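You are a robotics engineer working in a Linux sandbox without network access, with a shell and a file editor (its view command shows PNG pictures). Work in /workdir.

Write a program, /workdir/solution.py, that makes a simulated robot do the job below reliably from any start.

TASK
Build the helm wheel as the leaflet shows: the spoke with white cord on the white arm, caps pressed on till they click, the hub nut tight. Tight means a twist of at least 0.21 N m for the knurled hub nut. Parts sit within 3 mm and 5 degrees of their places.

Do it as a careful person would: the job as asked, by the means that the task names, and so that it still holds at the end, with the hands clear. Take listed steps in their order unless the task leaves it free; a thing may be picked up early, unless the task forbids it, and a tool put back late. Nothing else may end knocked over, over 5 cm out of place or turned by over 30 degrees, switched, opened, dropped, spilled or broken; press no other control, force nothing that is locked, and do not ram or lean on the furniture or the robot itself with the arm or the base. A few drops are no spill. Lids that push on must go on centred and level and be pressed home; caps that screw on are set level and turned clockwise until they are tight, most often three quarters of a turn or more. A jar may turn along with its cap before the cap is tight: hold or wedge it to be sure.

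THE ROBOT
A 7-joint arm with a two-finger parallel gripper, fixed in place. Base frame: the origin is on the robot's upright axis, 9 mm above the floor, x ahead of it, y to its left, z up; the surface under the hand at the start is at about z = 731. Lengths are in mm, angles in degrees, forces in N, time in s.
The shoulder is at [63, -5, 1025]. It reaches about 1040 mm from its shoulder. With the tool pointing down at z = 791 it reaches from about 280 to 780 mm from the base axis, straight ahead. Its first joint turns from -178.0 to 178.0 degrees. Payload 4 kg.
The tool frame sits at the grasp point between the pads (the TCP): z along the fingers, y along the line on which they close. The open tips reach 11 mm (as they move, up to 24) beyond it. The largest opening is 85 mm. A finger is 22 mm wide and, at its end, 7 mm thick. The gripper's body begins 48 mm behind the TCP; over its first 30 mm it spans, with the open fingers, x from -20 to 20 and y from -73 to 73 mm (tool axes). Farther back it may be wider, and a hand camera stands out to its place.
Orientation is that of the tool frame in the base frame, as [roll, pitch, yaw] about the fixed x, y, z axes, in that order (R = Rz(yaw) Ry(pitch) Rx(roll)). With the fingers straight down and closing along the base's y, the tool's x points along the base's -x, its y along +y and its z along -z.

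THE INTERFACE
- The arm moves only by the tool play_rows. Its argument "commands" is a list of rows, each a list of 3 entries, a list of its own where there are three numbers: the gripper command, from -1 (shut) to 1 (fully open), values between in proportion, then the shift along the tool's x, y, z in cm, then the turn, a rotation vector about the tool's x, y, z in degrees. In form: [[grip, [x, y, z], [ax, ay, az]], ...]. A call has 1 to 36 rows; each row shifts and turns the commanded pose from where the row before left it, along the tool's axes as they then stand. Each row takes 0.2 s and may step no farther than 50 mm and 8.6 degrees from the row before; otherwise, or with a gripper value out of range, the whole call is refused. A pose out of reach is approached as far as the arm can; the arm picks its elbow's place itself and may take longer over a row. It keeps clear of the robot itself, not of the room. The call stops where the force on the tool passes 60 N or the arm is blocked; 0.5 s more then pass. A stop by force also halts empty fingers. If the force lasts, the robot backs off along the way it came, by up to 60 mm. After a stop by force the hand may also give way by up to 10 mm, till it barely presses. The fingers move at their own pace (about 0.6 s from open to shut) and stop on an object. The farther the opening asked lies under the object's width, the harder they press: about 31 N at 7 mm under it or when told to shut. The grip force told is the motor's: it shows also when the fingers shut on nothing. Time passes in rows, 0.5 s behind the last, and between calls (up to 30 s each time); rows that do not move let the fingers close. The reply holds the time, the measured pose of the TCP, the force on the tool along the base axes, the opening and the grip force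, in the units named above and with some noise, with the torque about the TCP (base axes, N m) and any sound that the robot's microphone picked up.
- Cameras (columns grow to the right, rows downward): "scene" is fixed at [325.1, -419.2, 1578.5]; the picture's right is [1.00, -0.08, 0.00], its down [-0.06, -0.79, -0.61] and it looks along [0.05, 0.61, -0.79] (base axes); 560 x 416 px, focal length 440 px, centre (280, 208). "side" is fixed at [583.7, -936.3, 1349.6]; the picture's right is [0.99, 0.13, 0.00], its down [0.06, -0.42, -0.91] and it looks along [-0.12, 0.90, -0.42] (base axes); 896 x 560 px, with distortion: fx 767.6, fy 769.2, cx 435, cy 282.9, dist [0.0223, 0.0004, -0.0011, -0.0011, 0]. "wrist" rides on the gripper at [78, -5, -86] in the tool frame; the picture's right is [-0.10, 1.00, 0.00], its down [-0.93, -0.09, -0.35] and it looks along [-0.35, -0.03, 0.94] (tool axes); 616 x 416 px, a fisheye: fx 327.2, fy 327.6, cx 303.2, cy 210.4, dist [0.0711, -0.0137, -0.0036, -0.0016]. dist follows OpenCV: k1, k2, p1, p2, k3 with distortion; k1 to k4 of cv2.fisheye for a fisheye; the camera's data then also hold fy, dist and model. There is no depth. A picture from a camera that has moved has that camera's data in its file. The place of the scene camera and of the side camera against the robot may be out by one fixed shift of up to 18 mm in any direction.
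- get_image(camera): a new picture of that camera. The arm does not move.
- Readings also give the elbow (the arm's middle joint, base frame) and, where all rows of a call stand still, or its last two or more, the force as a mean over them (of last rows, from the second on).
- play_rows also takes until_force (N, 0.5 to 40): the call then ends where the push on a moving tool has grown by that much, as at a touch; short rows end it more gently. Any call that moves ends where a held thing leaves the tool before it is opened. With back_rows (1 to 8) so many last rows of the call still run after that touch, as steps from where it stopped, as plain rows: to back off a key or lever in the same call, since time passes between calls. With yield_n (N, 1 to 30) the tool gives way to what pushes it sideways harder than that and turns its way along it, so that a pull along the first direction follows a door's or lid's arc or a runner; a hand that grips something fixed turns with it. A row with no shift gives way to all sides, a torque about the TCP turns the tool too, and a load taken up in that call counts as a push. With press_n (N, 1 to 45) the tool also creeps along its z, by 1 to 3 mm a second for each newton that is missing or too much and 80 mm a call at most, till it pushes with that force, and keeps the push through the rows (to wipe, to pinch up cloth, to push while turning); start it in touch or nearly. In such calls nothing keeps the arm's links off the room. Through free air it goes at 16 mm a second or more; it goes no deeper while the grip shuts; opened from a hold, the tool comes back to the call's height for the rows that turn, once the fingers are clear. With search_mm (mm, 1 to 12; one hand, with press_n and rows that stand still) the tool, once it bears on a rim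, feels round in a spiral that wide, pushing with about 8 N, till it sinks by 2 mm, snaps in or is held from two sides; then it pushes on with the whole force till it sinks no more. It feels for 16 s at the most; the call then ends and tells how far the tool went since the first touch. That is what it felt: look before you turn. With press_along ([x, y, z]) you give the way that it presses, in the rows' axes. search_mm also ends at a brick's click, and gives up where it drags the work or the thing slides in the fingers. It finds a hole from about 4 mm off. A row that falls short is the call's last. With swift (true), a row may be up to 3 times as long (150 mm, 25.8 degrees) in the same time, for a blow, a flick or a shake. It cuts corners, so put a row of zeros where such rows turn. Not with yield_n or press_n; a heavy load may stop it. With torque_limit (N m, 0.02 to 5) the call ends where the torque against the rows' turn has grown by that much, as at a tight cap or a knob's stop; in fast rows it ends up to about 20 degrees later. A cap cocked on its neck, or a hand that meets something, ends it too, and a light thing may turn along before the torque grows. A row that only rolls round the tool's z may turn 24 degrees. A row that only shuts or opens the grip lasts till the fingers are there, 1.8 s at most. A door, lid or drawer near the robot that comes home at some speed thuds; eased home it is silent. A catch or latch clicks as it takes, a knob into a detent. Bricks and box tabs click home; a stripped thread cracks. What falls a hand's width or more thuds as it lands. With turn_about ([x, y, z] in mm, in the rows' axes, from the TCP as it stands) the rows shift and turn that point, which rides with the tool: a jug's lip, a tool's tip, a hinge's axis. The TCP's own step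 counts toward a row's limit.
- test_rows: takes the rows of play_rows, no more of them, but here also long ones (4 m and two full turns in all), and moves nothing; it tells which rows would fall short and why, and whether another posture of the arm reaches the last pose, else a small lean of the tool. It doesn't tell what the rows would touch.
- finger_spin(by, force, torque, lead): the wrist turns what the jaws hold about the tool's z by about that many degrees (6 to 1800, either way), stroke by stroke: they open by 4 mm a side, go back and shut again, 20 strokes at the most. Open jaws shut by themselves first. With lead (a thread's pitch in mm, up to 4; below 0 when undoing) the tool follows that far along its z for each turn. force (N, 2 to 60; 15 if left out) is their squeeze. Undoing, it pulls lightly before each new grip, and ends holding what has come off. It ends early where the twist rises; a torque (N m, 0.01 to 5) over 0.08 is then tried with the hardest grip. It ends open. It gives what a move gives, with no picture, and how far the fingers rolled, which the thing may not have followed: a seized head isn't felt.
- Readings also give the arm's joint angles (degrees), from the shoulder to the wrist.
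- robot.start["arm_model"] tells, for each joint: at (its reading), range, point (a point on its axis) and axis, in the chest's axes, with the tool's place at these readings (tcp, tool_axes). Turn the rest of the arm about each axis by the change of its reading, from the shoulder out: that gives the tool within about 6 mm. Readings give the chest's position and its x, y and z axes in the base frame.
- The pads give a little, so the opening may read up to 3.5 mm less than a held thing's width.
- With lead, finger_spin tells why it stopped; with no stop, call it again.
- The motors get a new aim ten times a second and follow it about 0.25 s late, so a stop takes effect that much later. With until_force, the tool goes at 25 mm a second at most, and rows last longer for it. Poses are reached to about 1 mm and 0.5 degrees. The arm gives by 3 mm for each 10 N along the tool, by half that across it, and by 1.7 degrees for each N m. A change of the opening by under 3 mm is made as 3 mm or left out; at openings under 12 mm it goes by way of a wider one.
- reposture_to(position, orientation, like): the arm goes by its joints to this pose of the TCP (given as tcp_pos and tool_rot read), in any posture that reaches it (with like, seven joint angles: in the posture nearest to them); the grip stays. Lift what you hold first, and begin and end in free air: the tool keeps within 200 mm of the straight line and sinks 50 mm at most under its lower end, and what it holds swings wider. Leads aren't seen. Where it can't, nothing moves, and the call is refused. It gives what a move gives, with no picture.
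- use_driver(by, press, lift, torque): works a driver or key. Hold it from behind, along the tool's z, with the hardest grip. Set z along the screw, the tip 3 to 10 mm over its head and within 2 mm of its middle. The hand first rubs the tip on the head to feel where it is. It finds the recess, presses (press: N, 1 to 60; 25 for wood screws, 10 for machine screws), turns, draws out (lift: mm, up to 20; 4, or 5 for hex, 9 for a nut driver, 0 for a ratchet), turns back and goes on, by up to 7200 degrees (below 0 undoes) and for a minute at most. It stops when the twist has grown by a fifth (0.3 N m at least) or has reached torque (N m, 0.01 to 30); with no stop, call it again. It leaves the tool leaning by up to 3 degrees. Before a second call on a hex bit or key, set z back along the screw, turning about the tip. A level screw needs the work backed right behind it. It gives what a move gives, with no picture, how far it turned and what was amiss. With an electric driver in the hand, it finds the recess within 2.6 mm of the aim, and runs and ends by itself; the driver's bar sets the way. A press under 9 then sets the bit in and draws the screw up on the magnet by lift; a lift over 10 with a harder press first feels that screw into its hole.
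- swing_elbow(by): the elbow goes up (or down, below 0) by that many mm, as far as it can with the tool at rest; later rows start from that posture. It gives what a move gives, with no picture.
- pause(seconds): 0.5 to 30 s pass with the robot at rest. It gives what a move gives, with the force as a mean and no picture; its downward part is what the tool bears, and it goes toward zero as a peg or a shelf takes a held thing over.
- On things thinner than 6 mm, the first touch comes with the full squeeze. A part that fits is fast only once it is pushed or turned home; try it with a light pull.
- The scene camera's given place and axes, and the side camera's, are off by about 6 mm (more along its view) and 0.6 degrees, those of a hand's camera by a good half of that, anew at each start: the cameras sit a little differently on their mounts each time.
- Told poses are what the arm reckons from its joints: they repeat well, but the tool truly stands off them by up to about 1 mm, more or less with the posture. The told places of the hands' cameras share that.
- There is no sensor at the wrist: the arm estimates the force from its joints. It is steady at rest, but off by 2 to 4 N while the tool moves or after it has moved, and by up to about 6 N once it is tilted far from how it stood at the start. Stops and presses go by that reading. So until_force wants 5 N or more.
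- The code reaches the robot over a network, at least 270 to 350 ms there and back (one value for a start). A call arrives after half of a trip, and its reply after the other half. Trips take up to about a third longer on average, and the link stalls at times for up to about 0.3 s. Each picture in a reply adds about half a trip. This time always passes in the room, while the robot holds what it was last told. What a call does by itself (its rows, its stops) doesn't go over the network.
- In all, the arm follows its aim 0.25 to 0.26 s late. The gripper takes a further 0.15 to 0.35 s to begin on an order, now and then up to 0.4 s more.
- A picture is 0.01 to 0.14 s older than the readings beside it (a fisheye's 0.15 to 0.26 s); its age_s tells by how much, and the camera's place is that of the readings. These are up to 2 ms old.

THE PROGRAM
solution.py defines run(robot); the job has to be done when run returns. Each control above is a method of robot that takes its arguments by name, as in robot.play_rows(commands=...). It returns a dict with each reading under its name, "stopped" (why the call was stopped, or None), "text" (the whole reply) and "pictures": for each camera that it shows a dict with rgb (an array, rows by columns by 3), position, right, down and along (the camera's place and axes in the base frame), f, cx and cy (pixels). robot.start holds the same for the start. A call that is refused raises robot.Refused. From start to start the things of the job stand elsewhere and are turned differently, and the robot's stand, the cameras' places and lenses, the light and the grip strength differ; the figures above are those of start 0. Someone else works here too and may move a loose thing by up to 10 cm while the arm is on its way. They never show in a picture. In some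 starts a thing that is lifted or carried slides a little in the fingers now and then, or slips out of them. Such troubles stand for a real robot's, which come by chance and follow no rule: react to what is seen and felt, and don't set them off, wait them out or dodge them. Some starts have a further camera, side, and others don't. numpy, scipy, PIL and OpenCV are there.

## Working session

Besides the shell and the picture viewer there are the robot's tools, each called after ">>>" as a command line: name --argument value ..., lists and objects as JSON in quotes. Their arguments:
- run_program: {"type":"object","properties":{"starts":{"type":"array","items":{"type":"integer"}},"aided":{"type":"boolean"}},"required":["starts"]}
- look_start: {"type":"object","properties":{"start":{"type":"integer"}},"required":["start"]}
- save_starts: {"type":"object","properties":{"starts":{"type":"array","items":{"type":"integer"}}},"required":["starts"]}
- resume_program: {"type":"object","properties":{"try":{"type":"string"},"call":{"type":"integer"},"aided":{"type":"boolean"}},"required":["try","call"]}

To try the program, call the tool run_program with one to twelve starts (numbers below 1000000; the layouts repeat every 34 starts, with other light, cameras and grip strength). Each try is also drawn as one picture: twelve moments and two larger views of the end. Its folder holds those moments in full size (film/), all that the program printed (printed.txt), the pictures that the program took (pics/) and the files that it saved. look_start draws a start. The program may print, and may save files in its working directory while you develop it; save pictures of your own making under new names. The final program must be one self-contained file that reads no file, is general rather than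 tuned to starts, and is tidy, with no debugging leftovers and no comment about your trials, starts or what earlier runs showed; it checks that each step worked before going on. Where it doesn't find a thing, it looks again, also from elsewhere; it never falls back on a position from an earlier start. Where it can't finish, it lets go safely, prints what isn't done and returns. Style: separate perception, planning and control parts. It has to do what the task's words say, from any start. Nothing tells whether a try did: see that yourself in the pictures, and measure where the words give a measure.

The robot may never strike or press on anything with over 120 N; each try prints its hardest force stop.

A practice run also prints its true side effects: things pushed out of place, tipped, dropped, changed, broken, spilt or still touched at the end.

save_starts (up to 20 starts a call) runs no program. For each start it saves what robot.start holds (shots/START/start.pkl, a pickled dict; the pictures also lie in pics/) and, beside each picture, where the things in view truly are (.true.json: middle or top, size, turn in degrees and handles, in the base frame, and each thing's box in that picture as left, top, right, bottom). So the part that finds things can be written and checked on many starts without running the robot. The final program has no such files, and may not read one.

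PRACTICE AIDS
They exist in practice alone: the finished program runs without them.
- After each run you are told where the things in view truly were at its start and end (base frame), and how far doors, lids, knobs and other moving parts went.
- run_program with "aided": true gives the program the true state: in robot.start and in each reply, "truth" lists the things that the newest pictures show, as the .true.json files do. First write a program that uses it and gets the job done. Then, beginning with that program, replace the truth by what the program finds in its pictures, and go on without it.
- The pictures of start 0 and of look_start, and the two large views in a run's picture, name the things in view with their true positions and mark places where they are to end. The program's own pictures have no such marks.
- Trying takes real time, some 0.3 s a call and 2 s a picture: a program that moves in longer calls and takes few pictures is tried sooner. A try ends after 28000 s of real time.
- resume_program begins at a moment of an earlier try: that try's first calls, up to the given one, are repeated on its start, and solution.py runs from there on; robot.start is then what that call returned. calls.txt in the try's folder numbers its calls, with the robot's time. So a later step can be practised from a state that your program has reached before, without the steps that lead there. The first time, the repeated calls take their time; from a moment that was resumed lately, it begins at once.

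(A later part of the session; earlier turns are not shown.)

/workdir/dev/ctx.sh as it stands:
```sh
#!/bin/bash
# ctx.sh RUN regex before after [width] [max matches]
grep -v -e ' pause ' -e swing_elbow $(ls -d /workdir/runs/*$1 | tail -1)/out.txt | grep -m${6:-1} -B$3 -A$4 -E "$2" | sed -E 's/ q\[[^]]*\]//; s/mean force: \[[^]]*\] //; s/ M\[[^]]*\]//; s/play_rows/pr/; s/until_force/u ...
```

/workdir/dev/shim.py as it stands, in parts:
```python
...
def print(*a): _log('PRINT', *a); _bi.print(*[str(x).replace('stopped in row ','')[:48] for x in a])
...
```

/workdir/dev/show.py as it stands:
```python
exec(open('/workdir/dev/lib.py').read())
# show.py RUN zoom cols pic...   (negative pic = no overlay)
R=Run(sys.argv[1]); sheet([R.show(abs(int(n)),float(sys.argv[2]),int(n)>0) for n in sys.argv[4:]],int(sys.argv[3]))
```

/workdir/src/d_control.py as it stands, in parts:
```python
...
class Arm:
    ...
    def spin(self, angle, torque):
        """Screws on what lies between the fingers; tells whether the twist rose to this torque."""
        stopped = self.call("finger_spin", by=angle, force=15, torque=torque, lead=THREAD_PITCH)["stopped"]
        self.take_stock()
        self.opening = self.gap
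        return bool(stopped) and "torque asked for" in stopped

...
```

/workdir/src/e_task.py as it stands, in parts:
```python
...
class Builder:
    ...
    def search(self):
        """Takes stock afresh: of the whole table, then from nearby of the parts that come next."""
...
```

```bash
cd /workdir && python3 dev/show.py 013_start11 1.5 2 -76 76 -77 -82; grep -h -A2 '== lower_into cap' runs/013*/out.txt | grep -v pause >/dev/null; for d in runs/013*; do echo $d; grep -v ' pause ' $d/out.txt | grep -A2 -E '== lower_into (cap|hub)' | grep ' fit ' | awk '{$1="";$NF="";print}' | tr -s ' ' | tr '\n' ';' | sed 's/ -\?0\. / /g; s/ -\?0\. / /g; s/pic //g'; echo; done
```

```text
runs/013_start10
 cap 60 q 0.97 n 39 [ 0.41 -0.3 0.02 ] ; cap 63 q 0.87 n 38 [ -0.31 -0.03 ] ; cap 66 q 1.00 n 38 [-0.07 -0.31 -0.04 0.01 ] ; cap 69 q 0.94 n 35 [ 0.24 -0.37 -0.05 0.01 ] ; cap 77 q 0.90 n 39 [ 0.18 -0.29 -0.03 ] ; cap 80 q 0.94 n 36 [-0.21 -0.34 -0.03 ] ; plate 83 q 0.75 n 189 [-0.35 -0.21 0.07 -0.06 ] ; nut 86 q 0.91 n 104 [-0.3 -0.16 0.01 -0.02 ] ;
runs/013_start11
 cap 65 q 0.92 n 37 [-2.69 -0.77 -2.62 ] ; cap 66 q 0.88 n 58 [-0.31 -0.9 -0. ] ; cap 70 q 0.92 n 39 [-0.32 -0.72 -0.05 0.01 ] ; cap 73 q 0.85 n 39 [-0.41 -0.52 -0.03 ] ; cap 76 q 0.98 n 61 [-3.35 -1.14 -3.31 ] ; cap 88 q 0.85 n 39 [ 0.84 -0.54 -0.02 ] ; cap 96 q 0.92 n 36 [-0.15 -0.64 -0.03 ] ; cap 124 q 0.89 n 36 [-0.29 -0.64 -0.01 ] ; plate 127 q 0.82 n 174 [-0.24 -0.56 0.18 0.04 ] ; nut 135 q 0.93 n 92 [-1.17 -0.74 -0.02 0.03 ] ;
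runs/013_start15
 cap 85 q 1.00 n 37 [-0.02 -0.29 0.04 ] ; cap 88 q 1.00 n 41 [ -0.29 -0.02 ] ; cap 91 q 0.94 n 36 [ 0.25 -0.2 -0.01 ] ; cap 94 q 0.95 n 37 [ 0.52 -0.4 -0.01 ] ; cap 97 q 1.00 n 40 [ 0.27 -0.34 -0.06 0.01 ] ; cap 115 q 0.98 n 42 [ 0.66 -0.24 -0.02 ] ; plate 118 q 0.79 n 192 [-0.21 -0.28 0.21 0.12 ] ; nut 126 q 0.84 n 102 [-0.08 -0.2 -0.03 -0.02 ] ;
runs/013_start16
 cap 93 q 0.97 n 39 [ 0.1 -0.16 -0.06 0.01 ] ; cap 96 q 0.92 n 38 [-0.31 -0.19 -0.02 ] ; cap 99 q 0.97 n 40 [ 0.14 -0.43 -0.03 ] ; cap 102 q 0.89 n 35 [ 0.25 -0.37 -0.03 ] ; cap 105 q 0.89 n 35 [-0.39 -0.27 -0.02 ] ; cap 108 q 0.94 n 33 [-0.23 -0.26 -0.04 ] ; plate 111 q 0.76 n 188 [-0.24 -0.2 0.11 0.06 ] ; nut 114 q 0.85 n 102 [-1.11 -0.16 0.01 -0.02 ] ;
runs/013_start17
 cap 61 q 1.00 n 43 [-0.12 0.13 -0.02 ] ; cap 64 q 0.93 n 43 [ 0.36 0.03 -0.04 ] ; cap 67 q 0.98 n 41 [-0.21 0.05 -0.05 0.01 ] ; cap 70 q 1.00 n 43 [ 0.3 0.09 -0.07 0.01 ] ; cap 73 q 0.98 n 43 [ 0.21 0.11 -0.08 0.01 ] ; cap 76 q 0.90 n 41 [-0.02 0.04 -0.09 0.01 ] ; plate 79 q 0.80 n 151 [-0.03 0.16 -0.08 -0.03 ] ; nut 82 q 0.90 n 100 [-0.27 0.11 -0.06 ] ;
runs/013_start19
 cap 108 q 0.95 n 42 [ 0.02 -0.31 -0.08 0.01 ] ; cap 111 q 0.90 n 41 [-0.67 -0.49 -0.02 ] ; cap 114 q 0.95 n 41 [-0.27 -0.41 -0.03 ] ; cap 117 q 0.98 n 41 [-0.08 -0.45 -0.04 0.01 ] ; cap 120 q 0.91 n 47 [-0.47 -0.35 -0.05 0.01 ] ; cap 133 q 0.90 n 41 [ 0.76 -0.33 -0.05 0.01 ] ; plate 136 q 0.75 n 191 [-0.1 -0.42 0.1 0.02 ] ; nut 139 q 0.83 n 111 [-0.47 -0.47 -0.04 -0.02 ] ;
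runs/013_start2
 cap 83 q 0.87 n 39 [ 0.18 -0.46 -0.02 0.01 ] ; cap 86 q 0.92 n 38 [-0.89 -0.54 -1.54 ] ; cap 89 q 0.88 n 48 [-0.13 -0.75 -0.06 0.01 ] ; cap 92 q 0.88 n 42 [ 0.14 -0.46 -0.04 0.01 ] ; cap 95 q 0.87 n 47 [ 0.2 -0.31 -0.04 0.01 ] ; cap 98 q 0.82 n 61 [ 0.47 -0.27 -0.01 0.01 ] ; plate 101 q 0.72 n 190 [-0.09 -0.48 0.21 0.04 ] ; nut 104 q 0.87 n 114 [-0.18 -0.54 -0.1 -0.02 ] ;
runs/013_start5
 cap 70 q 0.95 n 41 [ 0.04 -0.07 0.01 ] ; cap 73 q 0.98 n 41 [-0.09 -0.01 -0. ] ; cap 76 q 0.93 n 41 [-0.47 -0.1 -0.05 0.01 ] ; cap 79 q 0.95 n 42 [-0.2 -0.1 -0.01 ] ; cap 82 q 0.90 n 41 [-0.02 -0.04 -0.06 0.02 ] ; cap 85 q 0.77 n 31 [-0.01 -0.1 -0.02 0.01 ] ; plate 88 q 0.80 n 150 [-0.25 0.04 -0.06 0.01 ] ; nut 91 q 0.84 n 105 [-0.5 -0.04 -0.01 0.01 ] ;
runs/013_start6
 cap 95 q 0.95 n 42 [-0.07 -0.06 0.01 ] ; cap 98 q 0.93 n 42 [-0. 0.09 -0.01 ] ; cap 101 q 0.90 n 41 [-0.03 0.04 -0.02 ] ; cap 109 q 0.95 n 40 [ 0.27 0.1 -0.05 0.01 ] ; cap 112 q 0.88 n 40 [-0.17 0.08 -0.05 ] ; cap 120 q 0.93 n 42 [ 0.29 0.11 -0.03 0.01 ] ; plate 123 q 0.79 n 193 [-0.28 0.1 0.32 0.12 ] ; nut 126 q 0.79 n 98 [-0.58 -0.04 -0.02 ] ;
runs/013_start7
 cap 66 q 0.95 n 42 [ 0.41 -0.08 -0.05 0.01 ] ; cap 74 q 0.95 n 41 [ 0.03 ] ; cap 77 q 0.93 n 41 [ 0.28 -0.03 -0.04 ] ; cap 80 q 0.93 n 41 [ 0.11 -0.07 0.01 ] ; cap 83 q 1.00 n 41 [ 0.76 -0.02 -0.01 ] ; cap 86 q 1.00 n 41 [ 0.45 -0.01 -0.03 ] ; plate 89 q 0.79 n 149 [ 0.19 0.02 0.29 ] ; nut 92 q 0.83 n 99 [ 0.02 -0.08 -0. ] ;
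```

View /workdir/tmp/a.png

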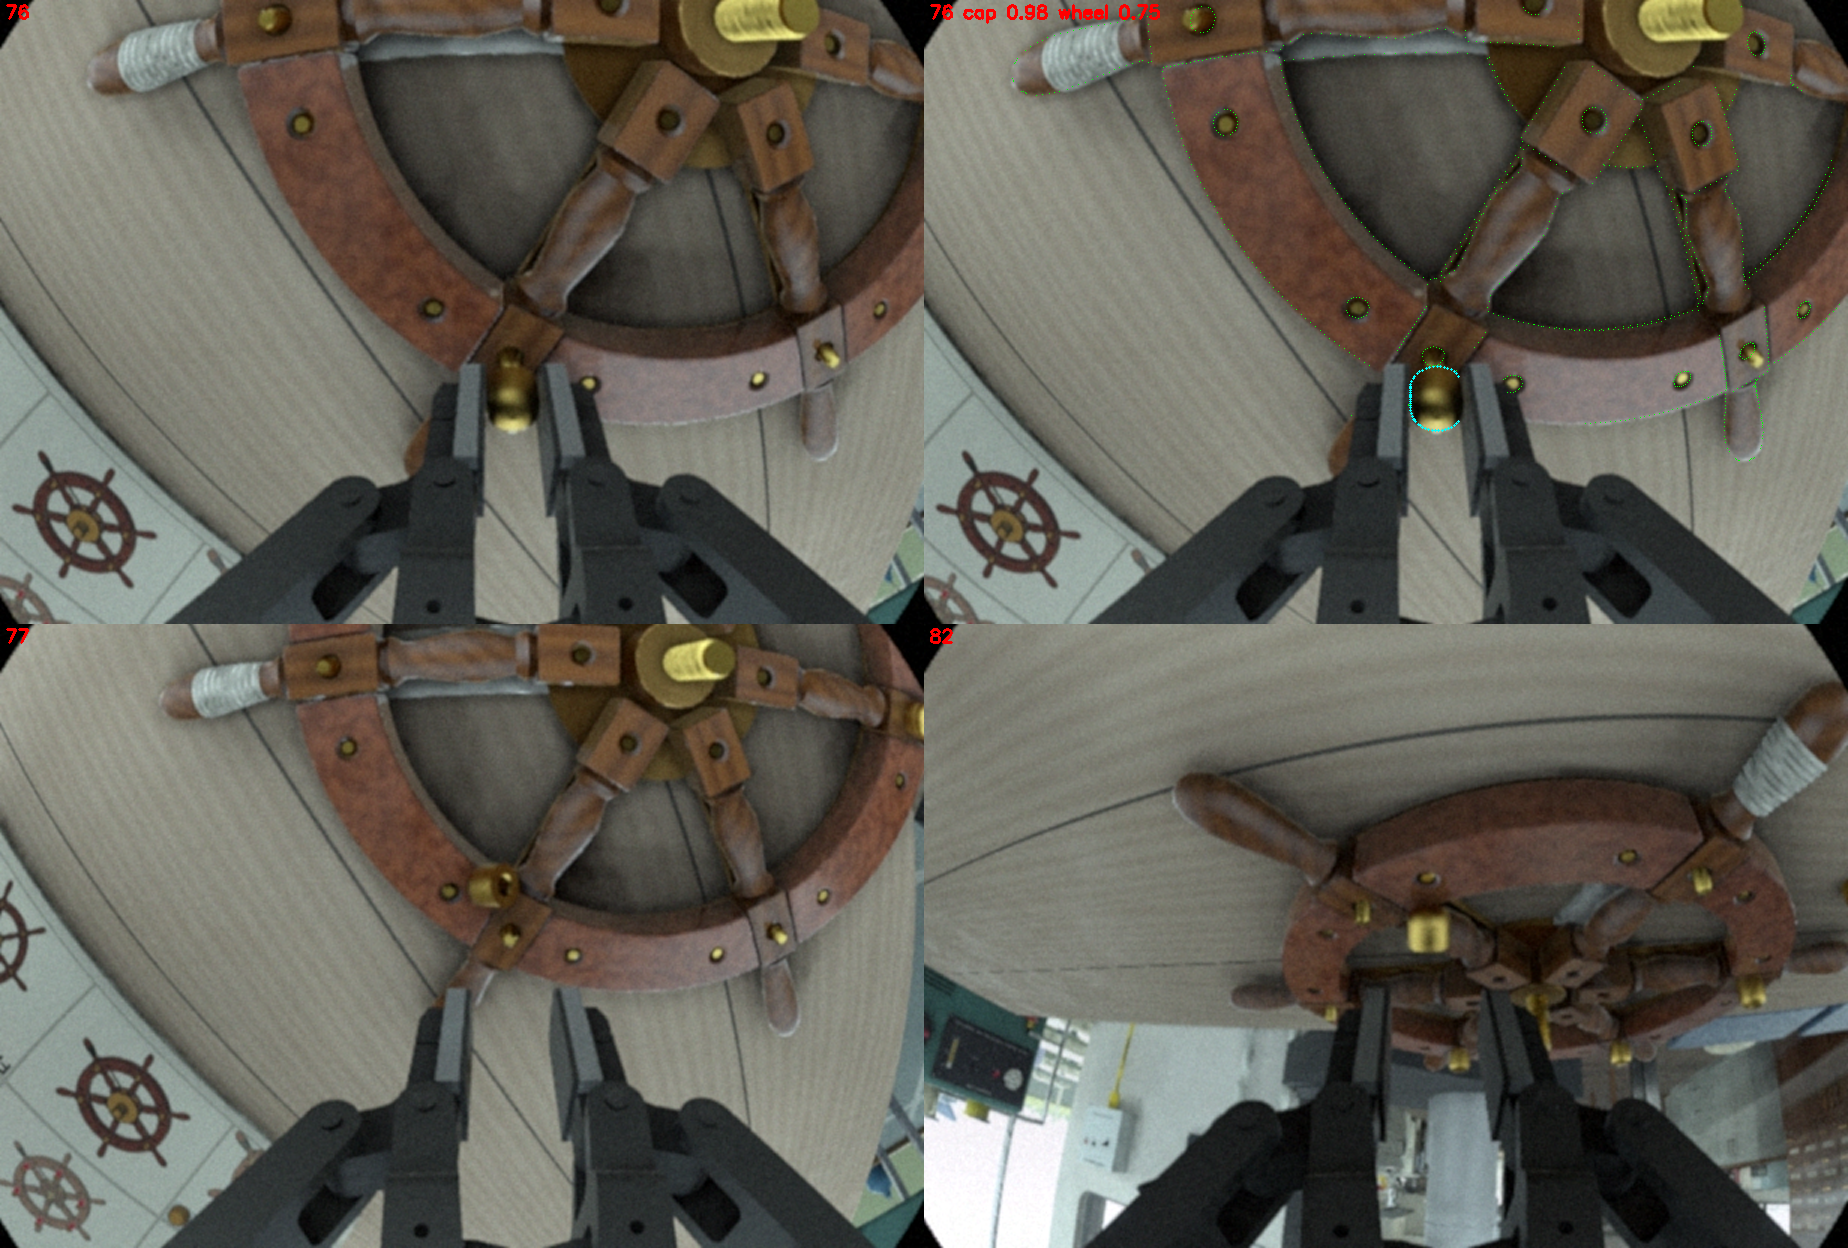

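```bash
cd /workdir && dev/ctx.sh 013_start7 'PRINT setback: the fingers missed' 0 18 200 | grep -v -e ' pr ' -e PIC;  python3 - <<'E'
exec(open('dev/lib.py').read())
import re
for d in sorted(glob.glob('runs/013*')):
    L=[l for l in open(d+'/out.txt') if ' pause ' not in l]; o=[]
    for i,l in enumerate(L):
        if re.match('== lower_into (king|spoke|rim)',l):
            m=re.search(r'fit (\w+) pic (\d+) q (\S+) n (\d+) \[(.*)\]',L[i+2]); v=np.array(m[5].split(),float)
            if float(m[3])<.8 or abs(v[0])>1.2 or abs(v[2])>.8 or abs(v[4])>.8 or abs(v[5])>1: o.append('%s %s q%s %s'%(m[1],m[2],m[3],v.round(1)))
    print(d,*o,sep='\n  ')
E
for s in 17 6 7; do dev/ctx.sh 013_start$s 'lower_into False' 7 6 200 | grep -v PIC; done
```

```text
PRINT setback: the fingers missed the cap
== back_off (942s)
== look_around [560.51 -53.06 793.6 ] (944s)
   loose 7 plate@872,182/0 s0.97 cap@591,105/-0 s0.94 nut@614,-17/-0 s0.77 cap@641,-80/0 s0.93 cap@491,-8/-0 s0.92 cap@586,-93/0 s0.84 cap@616,31/0 s0.80
== pick grasp(cap@591,105/-0 s0.94 -> cap 6 cost=4 open=30 polar=[541.  11. 769.   4.   0.  -0.]) (969s)
   fit cap pic 73 q 0.78 n 97 [ 0.8 -1.2 -0.   0.   0.  -0. ] 0.0s
runs/013_start10
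  spoke 24 q0.79 [-0.  -0.1  0.   0.  -0.2 -0.4]
  rim 57 q0.95 [-0.1  0.5 -0.3  0.   0.2 -1.1]
runs/013_start11
  spoke 24 q0.79 [ 0.8  0.4  0.   0.  -0.2 -0.2]
  spoke 44 q0.78 [ 0.1  0.8  0.  -0.   0.1  0.2]
  rim 62 q0.87 [-1.8  0.9 -0.1  0.  -0.1  1. ]
runs/013_start15
  rim 71 q0.87 [ 0.4  0.1  2.3  0.  -1.4 -0.1]
  rim 74 q0.91 [ 0.1 -0.  -0.1  0.  -0.   1.4]
runs/013_start16
  spoke 38 q0.73 [-0.3 -0.2 -0.1  0.   0.1 -0. ]
  rim 90 q0.88 [ 0.7  0.8  0.3 -0.  -0.2  1.2]
runs/013_start17
  rim 58 q0.97 [ 0.2  0.3  3.8 -0.  -1.8  0.2]
runs/013_start19
  spoke 33 q0.68 [ 0.2  0.1 -0.1  0.   0.   0.1]
  spoke 62 q0.73 [-0.4  0.2 -0.  -0.   0.2 -0.2]
  spoke 76 q0.78 [-0.3  0.5 -0.1 -0.   0.2  0.1]
  spoke 79 q0.84 [-0.6  0.3 -0.4 -0.   1.2 -0.1]
  spoke 87 q0.77 [-0.6  0.3  0.1 -0.   0.  -0.1]
  rim 105 q0.88 [ 0.5  0.8  2.2 -0.  -0.6 -0.6]
runs/013_start2
  spoke 42 q0.69 [ 0.1  0.6  0.1 -0.  -0.1  0.1]
  spoke 53 q0.76 [-0.2  0.5  0.1 -0.  -0.2 -0.1]
  spoke 59 q0.78 [-0.2  0.6 -0.   0.  -0.1  0.4]
  spoke 62 q0.76 [-0.1  0.4  0.   0.   0.1 -0.1]
  rim 71 q0.72 [-0.1 -0.1 -0.2 -0.  -0.3 -0.2]
  rim 77 q0.85 [ 0.2  0.7 -1.2 -0.   0.  -0.6]
runs/013_start5
  spoke 24 q0.78 [ 0.3 -0.3  0.2 -0.   0.1 -0.3]
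  rim 50 q0.82 [ 0.2  0.5 -5.9 -0.  -0.4 -0.5]
runs/013_start6
  spoke 29 q0.72 [-1.4 -0.2  1.4 -0.  10.7 -0.2]
  spoke 65 q0.88 [-1.1  0.   0.2  0.   1.5  0.1]
  spoke 69 q0.91 [-0.4 -0.1  0.4 -0.   1.3 -0.2]
  rim 92 q0.96 [-0.6  0.3 -0.  -0.   0.  -1.8]
runs/013_start7
  rim 60 q0.94 [ 1.2  0.2  0.  -0.   0.   1.5]
== lower_into rim piece 3 [-104.79   60.5     4.      0.      0.     60.  ] False (835s)
   fit rim pic 57 q 0.98 n 149 [ 0.78 -0.02  0.02  0.   -0.02  0.59] 0.1s
   fit wheel pic 57 q 0.88 n 1482 [-0.26 -0.31 -0.25 -0.07 -0.07  0.06] 0.2s
#297 pr n=1 g=0 d=[-3.8 -2.3 3.7] | t697.5 [263.3 548.3 798.3] [-179.9 -31.8 28.4] F[1.8 -1.2 1.4] gap31.5 gf23.4 
#298 pr uf=10 n=14 g=0 d=[-14.0 2.1 22.5] | t700.4 [263.5 547.3 789.4] [-179.6 -32.1 28.5] F[2.1 -1.8 1.4] gap30.8 gf24.1 stopped in row 10: the force on the tool changed by as much as was asked
#299 pr n=1 g=0 d=[7.1 0.0 -11.4] | t701.5 [265.4 546.5 803.8] [179.9 -31.9 28.7] F[1.7 -1.5 -0.1] gap30.8 gf23.4 
   -> lower_into False
== lower_into rim piece 3 [-104.79   60.5     4.      0.      0.     60.  ] True (848s)
   fit rim pic 58 q 0.97 n 135 [ 0.25  0.28  3.85 -0.01 -1.84  0.2 ] 0.4s
   fit wheel pic 58 q 0.87 n 1487 [-0.05 -0.16 -0.23 -0.04 -0.04  0.01] 0.2s
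#302 pr n=1 g=0 d=[-4.1 -1.9 7.7] | t705.1 [264.2 548.3 795.3] [-179.9 -30.0 28.1] F[-1.4 -1.5 2.5] gap30.8 gf23.6 
#303 pr uf=10 n=14 g=0 d=[-13.3 2.2 23.0] | t708.8 [266.1 546.4 771.8] [-179.8 -30.4 28.0] F[2.3 -3.8 7.3] gap30.8 gf23.8 
== lower_into spoke 2 [-60.5  104.79   4.     0.     0.   120.  ] False (749s)
   fit spoke pic 65 q 0.88 n 167 [-1.09  0.05  0.16  0.    1.51  0.1 ] 0.4s
   fit wheel pic 65 q 0.90 n 810 [-0.36  0.35 -0.16 -0.05 -0.03  0.05] 0.1s
#289 pr n=1 g=0 d=[-0.8 0.1 5.3] | t661.1 [400.7 530.0 794.5] [180.0 1.4 -109.4] F[-0.8 -1.1 -1.2] gap19.9 gf31.0 
#290 pr uf=10 n=17 g=0 d=[0.8 0.0 34.0] | t663.8 [400.0 528.6 788.3] [180.0 1.3 -109.5] F[-2.4 -2.1 -1.8] gap19.9 gf30.7 stopped in row 9: the force on the tool changed by as much as was asked
#291 pr n=1 g=0 d=[-0.3 0.0 -11.0] | t664.9 [400.4 529.2 798.9] [-179.9 1.3 -109.4] F[-2.0 -1.1 -1.9] gap19.9 gf30.8 
   -> lower_into False
== lower_into spoke 2 [-60.5  104.79   4.     0.     0.   120.  ] True (759s)
   fit spoke pic 66 q 0.87 n 166 [ 0.01  0.04  0.07 -0.   -0.05  0.  ] 0.5s
   fit wheel pic 66 q 0.92 n 796 [-0.21 -0.12 -0.3  -0.08 -0.02  0.06] 0.1s
#294 pr n=1 g=0 d=[0.3 0.3 5.1] | t668.2 [399.6 529.8 794.2] [180.0 1.3 -109.5] F[-2.0 -1.4 -2.1] gap19.9 gf30.7 
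#295 pr uf=10 n=17 g=0 d=[0.8 0.0 34.0] | t670.9 [400.3 529.3 788.6] [-179.9 1.3 -109.5] F[-2.0 -3.0 -0.5] gap19.9 gf31.0 stopped in row 9: the force on the tool changed by as much as was asked
== lower_into spoke 1 [ 60.5  104.79   4.     0.     0.    60.  ] False (585s)
   fit spoke pic 44 q 0.91 n 169 [-0.54 -0.09  0.18  0.    0.13 -0.02] 0.1s
   fit wheel pic 44 q 0.89 n 799 [ 0.29  0.41 -0.11  0.04  0.07 -0.1 ] 0.1s
#208 pr n=1 g=0 d=[-0.9 -0.3 5.3] | t483.4 [505.0 401.6 806.0] [180.0 0.0 -156.3] F[0.2 -2.1 -0.4] gap20.0 gf27.1 
#209 pr uf=10 n=17 g=0 d=[0.1 0.0 34.0] | t486.3 [504.9 401.4 800.1] [180.0 -0.1 -156.3] F[-0.1 -0.9 -1.1] gap20.0 gf26.8 stopped in row 10: the force on the tool changed by as much as was asked
#210 pr n=1 g=0 d=[0.0 0.0 -10.3] | t487.3 [505.7 401.8 810.5] [179.9 0.0 -156.3] F[-0.1 -1.0 -1.9] gap20.0 gf26.1 
   -> lower_into False
== lower_into spoke 1 [ 60.5  104.79   4.     0.     0.    60.  ] True (597s)
   fit spoke pic 45 q 0.88 n 170 [-0.08 -0.02  0.09  0.    0.1  -0.06] 0.5s
   fit wheel pic 45 q 0.89 n 793 [ 0.25  0.13 -0.19  0.02  0.07 -0.04] 0.1s
#213 pr n=1 g=0 d=[1.0 -0.1 5.2] | t490.8 [504.4 400.5 805.5] [-180.0 0.0 -156.3] F[0.5 -0.5 -0.8] gap20.0 gf26.8 
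#214 pr uf=10 n=17 g=0 d=[0.1 0.0 34.0] | t495.0 [504.4 400.7 774.3] [-180.0 0.0 -156.2] F[-1.8 -2.4 6.4] gap20.0 gf27.0 
```

```bash
cd /workdir && for d in runs/013*; do echo $d gf $(grep -m1 -o 'gap3[01].. gf[0-9.]*' <(grep 'g=0' $d/out.txt)); grep -E 'finger_spin|height hub nut' $d/out.txt | sed -E 's/ q\[[^]]*\]//; s/ F\[[^]]*\]//; s/force=15 //; s/lead=1.75 \| t[0-9.]* \[[-0-9.]* [-0-9.]* ([0-9.]*)\] \[[^]]*\]/z\1/; s/\| STOP.*//; s/finger_spin //; s/pics [0-9]* //' | cut -c1-230; done | sed -E 's/the fingers rolled by/rolled/; s/height hub nut/h/'
```

```text
runs/013_start10 gf gap30.8 gf20.3
#496 by=600 torque=0.26 z805.2 mean force: [-2.79 0.18 0.56] M[-0.09 -0.22 -0.07] gap48.5 gf0.0 fingers rolled: 600.0 strokes: 5 
   h 1 q 0.86 4.9
#508 by=1800 torque=0.26 z796.2 mean force: [-1.99 0.07 -0.46] M[-0.18 -0.18 -0.01] gap47.9 gf0.0 fingers rolled: 940.0 strokes: 6 
   h 1 q 0.92 3.3
#521 by=1800 torque=0.26 z795.7 mean force: [-2.66 -0.34 0.28] M[-0.06 -0.22 -0.12] gap48.8 gf0.1 fingers rolled: 632.0 strokes: 5 stopped: the twist at the wrist rose to the torque asked for 
#523 by=300 torque=0.42 z797.0 mean force: [-2.92 -1.33 -0.02] M[0.19 -0.21 0.1] gap47.6 gf0.1 fingers rolled: 300.0 strokes: 4 
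   h 4 q 0.91 1.1
runs/013_start11 gf gap30.8 gf25.5
#764 by=600 torque=0.26 z806.6 mean force: [-0.46 -1.54 0.5] M[0.17 -0.02 0.19] gap47.6 gf0.1 fingers rolled: 600.0 strokes: 5 
   h 1 q 0.87 9.0
#776 by=1800 torque=0.26 z799.7 mean force: [-1.32 -0.1 -0.06] M[-0.04 -0.22 0.29] gap48.4 gf0.1 fingers rolled: 940.0 strokes: 6 
   h 1 q 0.90 4.7
#789 by=1800 torque=0.26 z798.4 mean force: [-1.46 -0.25 1.01] M[0.02 -0.18 0.35] gap47.6 gf0.2 fingers rolled: 606.0 strokes: 5 stopped: the twist at the wrist rose to the torque asked for 
   h 1 q 0.79 1.4
#801 by=1800 torque=0.26 z797.4 mean force: [-0.75 1.13 1.6] M[-0.17 -0.11 0.23] gap48.0 gf0.0 fingers rolled: 232.0 strokes: 4 stopped: the twist at the wrist rose to the torque asked for 
#803 by=300 torque=0.42 z798.2 mean force: [-1.92 -1.44 1.68] M[0.26 -0.29 0.19] gap48.0 gf0.0 fingers rolled: 300.0 strokes: 3 
   h 4 q 0.86 1.2
runs/013_start15 gf gap30.8 gf30.9
#696 by=600 torque=0.26 z823.7 mean force: [-0.78 0.34 2.01] M[-0.23 -0.19 0.12] gap48.0 gf0.1 fingers rolled: 600.0 strokes: 5 
   h 1 q 0.81 7.3
#708 by=1800 torque=0.26 z815.6 mean force: [-2.52 0.51 0.11] M[-0.14 -0.4 0.15] gap47.2 gf0.1 fingers rolled: 930.0 strokes: 6 
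   h 1 q 0.92 4.3
#721 by=1800 torque=0.26 z815.4 mean force: [-1.4 0.66 -0.6] M[-0.07 -0.14 0.1] gap47.6 gf0.1 fingers rolled: 634.0 strokes: 6 stopped: the twist at the wrist rose to the torque asked for 
   h 1 q 0.89 0.4
#733 by=1800 torque=0.26 z813.2 mean force: [-1.05 2.13 3.51] M[-0.43 -0.13 0.1] gap48.0 gf0.1 fingers rolled: 2.0 strokes: 2 stopped: the twist at the wrist rose to the torque asked for 
#735 by=300 torque=0.42 z813.2 mean force: [-1.07 0.72 0.62] M[-0.18 -0.18 0.17] gap47.6 gf0.1 fingers rolled: 10.0 strokes: 2 stopped: the twist at the wrist rose to the torque asked for 
   h 4 q 0.89 1.3
runs/013_start16 gf gap30.8 gf30.9
#625 by=600 torque=0.26 z807.5 mean force: [1.12 0.79 -0.26] M[-0.05 0.06 -0.21] gap48.4 gf0.0 fingers rolled: 600.0 strokes: 5 
   h 1 q 0.91 3.9
#637 by=1800 torque=0.26 z795.3 mean force: [0.75 -0.17 2.57] M[0.13 -0.1 -0.22] gap48.0 gf0.0 fingers rolled: 940.0 strokes: 6 
   h 1 q 0.80 3.3
#650 by=1800 torque=0.26 z796.7 mean force: [0.83 0.53 1.98] M[-0.16 -0.22 0.02] gap47.6 gf0.0 fingers rolled: 607.0 strokes: 5 stopped: the twist at the wrist rose to the torque asked for 
#652 by=300 torque=0.42 z796.6 mean force: [0.89 -0.18 1.39] M[0.13 -0.07 -0.23] gap47.6 gf0.0 fingers rolled: 1.0 strokes: 2 stopped: the twist at the wrist rose to the torque asked for 
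   h 4 q 0.88 0.9
runs/013_start17 gf gap30.8 gf23.8
#486 by=600 torque=0.26 z808.6 mean force: [1.24 -0.58 3.58] M[0.1 0.25 -0.08] gap48.3 gf0.0 fingers rolled: 600.0 strokes: 5 
   h 1 q 0.96 9.9
#500 by=1800 torque=0.26 z803.6 mean force: [-1.08 -0.71 2.94] M[0.03 -0.17 -0.16] gap48.3 gf0.0 fingers rolled: 920.0 strokes: 6 
   h 1 q 0.95 5.3
#513 by=1800 torque=0.26 z801.0 mean force: [1.26 -2.77 2.24] M[0.31 0.21 -0.09] gap47.6 gf0.0 fingers rolled: 650.0 strokes: 6 stopped: the twist at the wrist rose to the torque asked for 
   h 1 q 0.85 0.3
#525 by=1800 torque=0.26 z798.7 mean force: [1.22 -2.0 2.83] M[0.23 0.2 -0.07] gap47.9 gf0.1 fingers rolled: 22.0 strokes: 2 stopped: the twist at the wrist rose to the torque asked for 
#527 by=300 torque=0.42 z798.2 mean force: [-0.39 -1.95 1.37] M[0.14 -0.14 -0.15] gap47.6 gf0.0 fingers rolled: 300.0 strokes: 2 
   h 4 q 0.91 0.8
runs/013_start19 gf gap30.7 gf35.6
#745 by=600 torque=0.26 z806.3 mean force: [0.24 -1.4 -0.66] M[0.2 0.04 0.15] gap48.0 gf0.1 fingers rolled: 600.0 strokes: 5 
   h 1 q 0.85 5.7
#757 by=1800 torque=0.26 z798.5 mean force: [-0.52 0.89 -1.01] M[-0.19 -0.08 0.05] gap48.0 gf0.1 fingers rolled: 930.0 strokes: 6 
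   h 1 q 0.83 4.6
#770 by=1800 torque=0.26 z798.0 mean force: [0.19 1.88 -0.36] M[-0.25 -0.07 0.11] gap48.3 gf0.0 fingers rolled: 632.0 strokes: 5 stopped: the twist at the wrist rose to the torque asked for 
   h 1 q 0.89 1.9
#783 by=1800 torque=0.26 z798.2 mean force: [-0.5 0.43 -0.01] M[-0.16 -0.15 0.07] gap47.7 gf0.1 fingers rolled: 22.0 strokes: 2 stopped: the twist at the wrist rose to the torque asked for 
#785 by=300 torque=0.42 z800.0 mean force: [-0.72 -0.37 -1.93] M[-0.2 -0.17 0.15] gap46.4 gf0.1 fingers rolled: 276.0 strokes: 6 stopped: the twist at the wrist rose to the torque asked for 
   h 4 q 0.81 -0.5
runs/013_start2 gf gap30.7 gf22.1
#578 by=600 torque=0.26 z820.9 mean force: [-0.17 -1.33 -1.22] M[0.29 0.0 -0.05] gap48.1 gf0.1 fingers rolled: 600.0 strokes: 5 
   h 1 q 0.89 8.6
#590 by=1800 torque=0.26 z814.5 mean force: [1.29 -0.6 -0.55] M[0.21 0.15 -0.07] gap47.6 gf0.1 fingers rolled: 940.0 strokes: 6 
   h 1 q 0.86 0.0
#603 by=1800 torque=0.26 z808.4 mean force: [0.57 -1.34 1.25] M[0.3 0.21 -0.07] gap48.4 gf0.1 fingers rolled: 641.0 strokes: 6 stopped: the twist at the wrist rose to the torque asked for 
#605 by=300 torque=0.42 z808.6 mean force: [-0.41 -0.64 0.29] M[0.17 -0.11 -0.09] gap46.8 gf0.0 fingers rolled: 8.0 strokes: 2 stopped: the twist at the wrist rose to the torque asked for 
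   h 4 q 0.78 -1.0
runs/013_start5 gf gap30.7 gf31.4
#516 by=600 torque=0.26 z808.9 mean force: [0.16 -0.17 1.11] M[-0.09 0.04 -0.07] gap47.6 gf0.0 fingers rolled: 600.0 strokes: 5 
   h 1 q 0.92 9.0
#528 by=1800 torque=0.26 z804.2 mean force: [-0.27 -0.13 -0.32] M[-0.1 -0.06 -0.04] gap47.6 gf0.0 fingers rolled: 930.0 strokes: 6 
   h 1 q 0.88 4.2
#541 by=1800 torque=0.26 z800.3 mean force: [-0.73 0.48 0.17] M[-0.24 -0.08 0.02] gap47.6 gf0.0 fingers rolled: 634.0 strokes: 6 stopped: the twist at the wrist rose to the torque asked for 
   h 1 q 0.90 1.3
#553 by=1800 torque=0.26 z800.9 mean force: [0.62 0.18 0.88] M[-0.1 0.13 -0.08] gap48.4 gf0.0 fingers rolled: 11.0 strokes: 2 stopped: the twist at the wrist rose to the torque asked for 
#555 by=300 torque=0.42 z801.1 mean force: [-0.32 -0.07 0.08] M[-0.04 0.02 0.05] gap47.6 gf0.0 fingers rolled: 1.0 strokes: 2 stopped: the twist at the wrist rose to the torque asked for 
   h 4 q 0.89 1.4
runs/013_start6 gf gap31.5 gf31.0
#691 by=600 torque=0.26 z805.0 mean force: [0.11 -2.05 -1.71] M[0.47 -0.09 0.07] gap47.7 gf0.0 fingers rolled: 600.0 strokes: 5 
   h 1 q 0.82 8.5
#705 by=1800 torque=0.26 z799.0 mean force: [-0.98 -1.82 -0.72] M[0.5 -0.14 0.24] gap48.1 gf0.0 fingers rolled: 920.0 strokes: 6 
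   h 1 q 0.88 4.3
   h 1 q 0.90 5.0
#739 by=1800 torque=0.26 z797.3 mean force: [-1.92 -2.43 -1.48] M[0.62 -0.3 0.22] gap47.7 gf0.1 fingers rolled: 650.0 strokes: 6 stopped: the twist at the wrist rose to the torque asked for 
   h 1 q 0.86 2.2
#751 by=1800 torque=0.26 z796.8 mean force: [-1.44 -0.62 -1.05] M[0.06 -0.17 0.3] gap47.7 gf0.0 fingers rolled: 21.0 strokes: 2 stopped: the twist at the wrist rose to the torque asked for 
#753 by=300 torque=0.42 z796.6 mean force: [-0.82 -1.65 -0.89] M[0.18 -0.08 0.15] gap47.7 gf0.0 fingers rolled: 300.0 strokes: 3 
   h 4 q 0.88 0.7
runs/013_start7 gf gap30.7 gf26.6
#532 by=600 torque=0.26 z816.0 mean force: [0.81 -0.95 0.53] M[0.27 0.09 -0.08] gap47.6 gf0.1 fingers rolled: 600.0 strokes: 5 
   h 1 q 0.88 5.6
#544 by=1800 torque=0.26 z807.4 mean force: [1.28 -0.13 0.02] M[0.12 0.24 -0.09] gap47.6 gf0.1 fingers rolled: 810.0 strokes: 6 
   h 1 q 0.92 5.5
#557 by=1800 torque=0.26 z807.0 mean force: [0.78 -0.5 0.23] M[0.08 -0.01 -0.05] gap47.6 gf0.1 fingers rolled: 751.0 strokes: 7 stopped: the twist at the wrist rose to the torque asked for 
   h 1 q 0.84 1.7
#569 by=1800 torque=0.26 z808.0 mean force: [0.11 -1.63 -0.39] M[0.28 0.07 -0.05] gap47.6 gf0.0 fingers rolled: 58.0 strokes: 4 stopped: the twist at the wrist rose to the torque asked for 
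#571 by=300 torque=0.42 z808.0 mean force: [1.23 -1.11 0.31] M[0.14 0.08 -0.09] gap47.6 gf0.2 fingers rolled: 1.0 strokes: 2 stopped: the twist at the wrist rose to the torque asked for 
   h 4 q 0.88 -0.3
```

```bash
cd /workdir && for s in 16 19 6 15; do echo "--- $s"; grep -E '^== (pick|shift_wheel|set_down|look_around|search)|PRINT|mount|traces' runs/013_start$s/out.txt | sed -E 's/ open=.*polar=/ /; s/\([0-9]+s\)//; s/== //; s/grasp\(//; s/ +/ /g; s/\. / /g; s/ s[01]\.[0-9]+//; s/cost=/c/' | grep -v -E 'pick.*-> (rim|spoke|cap|hub).* c[0-9]{1,2} .* -?0 -?0\.\]' | cut -c1-110; done; grep -h -c 'press_cap' runs/013*/out.txt | tr '\n' ' '
```

```text
--- 16
 mount [ 4.12 -1.22 2.41 0.03 0.06 0.01] frame [392.36 32.47 732.94 0 -0 22.59]
pick rim@519,210/-173 -> None c73 [505 25 760 -18 -0 -0.]) 
set_down 
look_around [320.29 362.07 732.94] 
pick rim@312,209/172 -> None c73 [327 40 760 -47 -0 0.]) 
set_down 
look_around [373.48 545.14 732.94] 
shift_wheel [ 38.82 144.89 0 ] 
look_around [431.63 176.64 732.94] 
pick spoke*@396,429/160 -> king spoke c18 [545 52 761 108 0 -0.]) 
PRINT setback: the wheel has moved
set_down 
look_around [543.12 218.86 775.5 ] 
 traces spoke pics 43 None None maxq 0.59 4s
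look_around [465.39 -93.92 732.94] 
shift_wheel [53 91.8 0 ] 
look_around [426.25 187.88 732.94] 
pick spoke*@465,-94/20 -> king spoke c15 [416 -13 761 33 0 0.]) 
pick rim@616,445/96 -> rim piece 6 c23 [ 712 39 761 -122 -8 -0.]) 
PRINT the wheel is built
--- 19
 mount [ 0.31 -0.86 4.28 0.09 0.19 0.15] frame [442.59 -37.18 733.14 0 0 -91.45]
shift_wheel [25.11 -6.73 0 ] 
look_around [464.38 -44.39 733.14] 
pick cap@460,-232/-0 -> None c76 [462 -30 760 75 0 0.]) 
set_down 
look_around [ 566.66 -277.6 733.14] 
pick spoke*@355,379/95 -> king spoke c13 [ 480 52 761 -137 -0 -0.]) 
PRINT setback: the wheel has moved
set_down 
look_around [ 459.35 -164.91 777.4 ] 
 traces spoke pics 38 None None maxq 0.84 4s
look_around [ 606.12 -342.51 733.14] 
 traces spoke pics 42 spoke*!3@606,-343/120 [ 605.93 -343.39 737.58 3.2 -1.86 119.83] maxq 0.83 7s
pick cap!90@610,-67/-36 -> None c35 [558 -7 761 151 16 -0.]) 
PRINT setback: the cap does not lie as it did
look_around [617.91 -72.5 780.58] 
 traces cap pics 47 None None maxq 0.75 6s
shift_wheel [-38 0 0.] 
look_around [495.23 -17.31 733.14] 
 traces cap pics 52 None None maxq 0.62 8s
pick spoke*!3@606,-343/120 -> None c6 [646 -32 765 -28 -0 0.]) 
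set_down 
look_around [ 606.13 -342.5 733.14] 
 traces cap pics 57 cap!86@568,-278/151 [ 568.15 -277.86 737.99 -106.4 27.62 114.53] maxq 0.80 3s
pick spoke*@609,-344/118 -> king spoke c10 [648 -32 761 -30 -0 -0.]) 
PRINT setback: stopped in row 19: the held thing left the tool; the commanded pose is now the measured one
look_around [559.1 212.29 772 ] 
pick spoke@502,137/-168 -> None c93 [464 17 762 -5 -8 0.]) 
set_down 
look_around [491.56 267.21 733.14] 
pick rim@719,-318/74 -> rim piece 2 c36 [730 -26 760 -80 -0 7.]) 
pick cap@616,-501/-0 -> cap 4 c15 [748 -42 761 -3 8 -0.]) 
pick cap!86@568,-278/151 -> None c23 [575 -29 760 -0 16 0.]) 
set_down 
look_around [ 565.71 -280.05 743.77] 
pick cap!127@560,-285/117 -> None c79 [584 -30 761 -43 -32 0.]) 
set_down 
look_around [ 566.96 -286.99 744.88] 
PRINT not done: king spoke
--- 6
 mount [ 2.53 3.13 2.38 0.27 0.09 -0.01] frame [349.11 460.78 731.71 -0 0 -50.51]
shift_wheel [-22.52 -13 0 ] 
look_around [327.35 446.71 731.71] 
pick spoke*@187,596/-132 -> king spoke c7 [609 78 759 -30 -0 -0.]) 
PRINT setback: the wheel has moved
set_down 
look_around [407.31 355.77 774.8 ] 
 traces spoke pics 34 None None maxq 0.48 9s
look_around [153.56 566.1 731.71] 
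shift_wheel [-14 0 0.] 
look_around [359.76 414.75 731.71] 
pick nut@475,261/0 -> None c76 [490 32 758 -2 -0 -0.]) 
set_down 
look_around [557.23 276.77 731.71] 
pick spoke*@154,567/-60 -> king spoke c9 [574 81 759 39 0 0.]) 
pick spoke@673,304/-130 -> spoke 4 c19 [684 26 761 24 8 0.]) 
pick rim@315,813/-38 -> None c178 [845 72 760 50 40 -7.]) 
set_down 
look_around [280.96 698.93 731.71] 
pick rim@281,702/-59 -> rim piece 6 c19 [735 72 760 48 8 -0.]) 
pick cap!90@538,339/-58 -> None c8 [586 36 759 90 0 0.]) 
set_down 
look_around [559.31 357.72 737.4 ] 
pick cap@244,207/0 -> cap 4 c15 [278 48 759 -3 -8 -0.]) 
pick cap!127@563,358/102 -> None c49 [ 613 34 758 -112 -40 -0.]) 
set_down 
look_around [639.06 279.61 744.13] 
PRINT setback: the arm fell short
look_around [360.17 415.47 804.6 ] 
PRINT the wheel is built
--- 15
 mount [ 2.25 -2.42 -3.87 0.04 -0.36 -0.18] frame [340.22 344.11 749.66 -0 -0 -48.36]
pick cap@475,184/-0 -> None c72 [454 24 776 6 0 0.]) 
set_down 
look_around [450.14 131.69 749.66] 
pick spoke*@578,94/128 -> king spoke c9 [527 10 777 -62 0 0.]) 
PRINT setback: stopped in row 33: the held thing left the tool; the commanded pose is now the measured one
look_around [326.54 537.62 792.6 ] 
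pick spoke!90@334,537/-146 -> None c6 [607 64 785 -30 -0 0.]) 
set_down 
look_around [253.87 600.32 754.72] 
PRINT setback: stopped in row 10: the held thing left the tool; the commanded pose is now the measured one
look_around [632.39 70.15 792.2 ] 
pick rim@732,275/11 -> rim piece 3 c18 [726 22 778 -12 8 -0.]) 
pick rim@225,742/-52 -> rim piece 2 c28 [759 77 779 51 16 0.]) 
PRINT setback: stopped in row 13: the held thing left the tool; the commanded pose is now the measured one
look_around [386.08 597.47 785.06] 
PRINT setback: stopped in row 4: the held thing left the tool; the commanded pose is now the measured one
look_around [586.97 301.39 786.3 ] 
pick cap!127@618,261/-108 -> None c82 [622 26 778 46 -16 0.]) 
set_down 
look_around [617.65 266.78 758.33] 
pick cap!127@633,284/-37 -> None c59 [635 27 777 116 -32 -0.]) 
set_down 
look_around [620.63 282.67 761.09] 
pick nut@795,148/0 -> None c82 [749 11 777 4 8 0.]) 
set_down 
look_around [758.33 118.06 749.66] 
PRINT the wheel is built
6 7 6 6 6 6 6 6 5 6 
```

```bash
cd /workdir && grep -E 'loose|PIC (2[0-9]|3[0-9]|4[0-9]|5[0-9])$|== (set_down|pick|look)' runs/013_start19/out.txt | head -64 | sed -E 's/ (rim|plate|spoke)@[^ ]* s[0-9.]*//g' | cut -c1-230 | awk '/PIC/{printf "%s ",$3; next}{print}'; python3 dev/show.py 013_start19 1 3 -29 -31 -32 -40 -42 -43 -44 -45 -46
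```

```text
20 21    loose 20 spoke*@355,379/95 s0.81 nut@466,-503/-0 s0.88 cap@295,-314/0 s0.95 cap@616,-501/-0 s0.91 cap@262,-464/0 s0.90 cap@307,-625/-0 s0.89 cap@460,-232/-0 s0.89 cap@510,-235/-0 s0.86
22 == look_around [464.38 -44.39 733.14] (218s)
23 24 25 26    loose 20 spoke*@355,379/95 s0.81 nut@466,-503/-0 s0.88 cap@295,-314/0 s0.95 cap@616,-501/-0 s0.91 cap@262,-464/0 s0.90 cap@307,-625/-0 s0.89 cap@460,-232/-0 s0.89 cap@510,-235/-0 s0.86
== pick grasp(cap@460,-232/-0 s0.89 -> None cost=76 open=30 polar=[462. -30. 760.  75.   0.   0.]) (241s)
27 == set_down (254s)
== look_around [ 566.66 -277.6   733.14] (265s)
28 29 30 31    loose 20 spoke*@355,379/95 s0.81 nut@466,-503/-0 s0.88 cap@295,-314/0 s0.95 cap@616,-501/-0 s0.91 cap@262,-464/0 s0.90 cap@307,-625/-0 s0.89 cap!90@432,-106/-91 s0.84 cap!90@610,-67/-36 s0.72
== pick grasp(spoke*@355,379/95 s0.81 -> king spoke cost=13 open=34 polar=[ 480.   52.  761. -137.   -0.   -0.]) (297s)
32 33 34 35 36 37 == set_down (393s)
== look_around [ 459.35 -164.91  777.4 ] (416s)
38 39 40 41    loose 19 nut@466,-503/-0 s0.88 cap@295,-314/0 s0.95 cap@616,-501/-0 s0.91 cap@262,-464/0 s0.90 cap@307,-625/-0 s0.89 cap!90@610,-67/-36 s0.72 cap@510,-233/0 s0.74
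== look_around [ 606.12 -342.51  733.14] (440s)
42 43 44 45    loose 20 nut@466,-503/-0 s0.88 cap@295,-314/0 s0.95 cap@616,-501/-0 s0.91 cap@262,-464/0 s0.90 cap@307,-625/-0 s0.89 cap!90@610,-67/-36 s0.72 cap@510,-233/0 s0.74 spoke*!3@606,-343/120 s0.81
== pick grasp(cap!90@610,-67/-36 s0.72 -> None cost=35 open=25 polar=[558.  -7. 761. 151.  16.  -0.]) (471s)
46 == look_around [617.91 -72.5  780.58] (489s)
47 48 49 50    loose 19 nut@466,-503/-0 s0.88 cap@295,-314/0 s0.95 cap@616,-501/-0 s0.91 cap@262,-464/0 s0.90 cap@307,-625/-0 s0.89 cap@510,-233/0 s0.74 spoke*!3@606,-343/120 s0.81
51 == look_around [495.23 -17.31 733.14] (540s)
52 53 54 55    loose 19 nut@466,-503/-0 s0.88 cap@295,-314/0 s0.95 cap@616,-501/-0 s0.91 cap@262,-464/0 s0.90 cap@307,-625/-0 s0.89 cap@510,-233/0 s0.74 spoke*!3@606,-343/120 s0.81
== pick grasp(spoke*!3@606,-343/120 s0.81 -> None cost=6 open=34 polar=[646. -32. 765. -28.  -0.   0.]) (566s)
56 == set_down (582s)
== look_around [ 606.13 -342.5   733.14] (598s)
57 58 59    loose 20 nut@466,-503/-0 s0.88 cap@295,-314/0 s0.95 cap@616,-501/-0 s0.91 cap@262,-464/0 s0.90 cap@307,-625/-0 s0.89 cap@510,-233/0 s0.74 spoke*@609,-344/118 s0.84 cap!86@568,-278/151 s0.80
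== pick grasp(spoke*@609,-344/118 s0.84 -> king spoke cost=10 open=34 polar=[648. -32. 761. -30.  -0.  -0.]) (622s)
== pick grasp(spoke@650,335/-59 s0.91 -> spoke 4 cost=7 open=34 polar=[679.  30. 761.  92.   0.   0.]) (667s)
```

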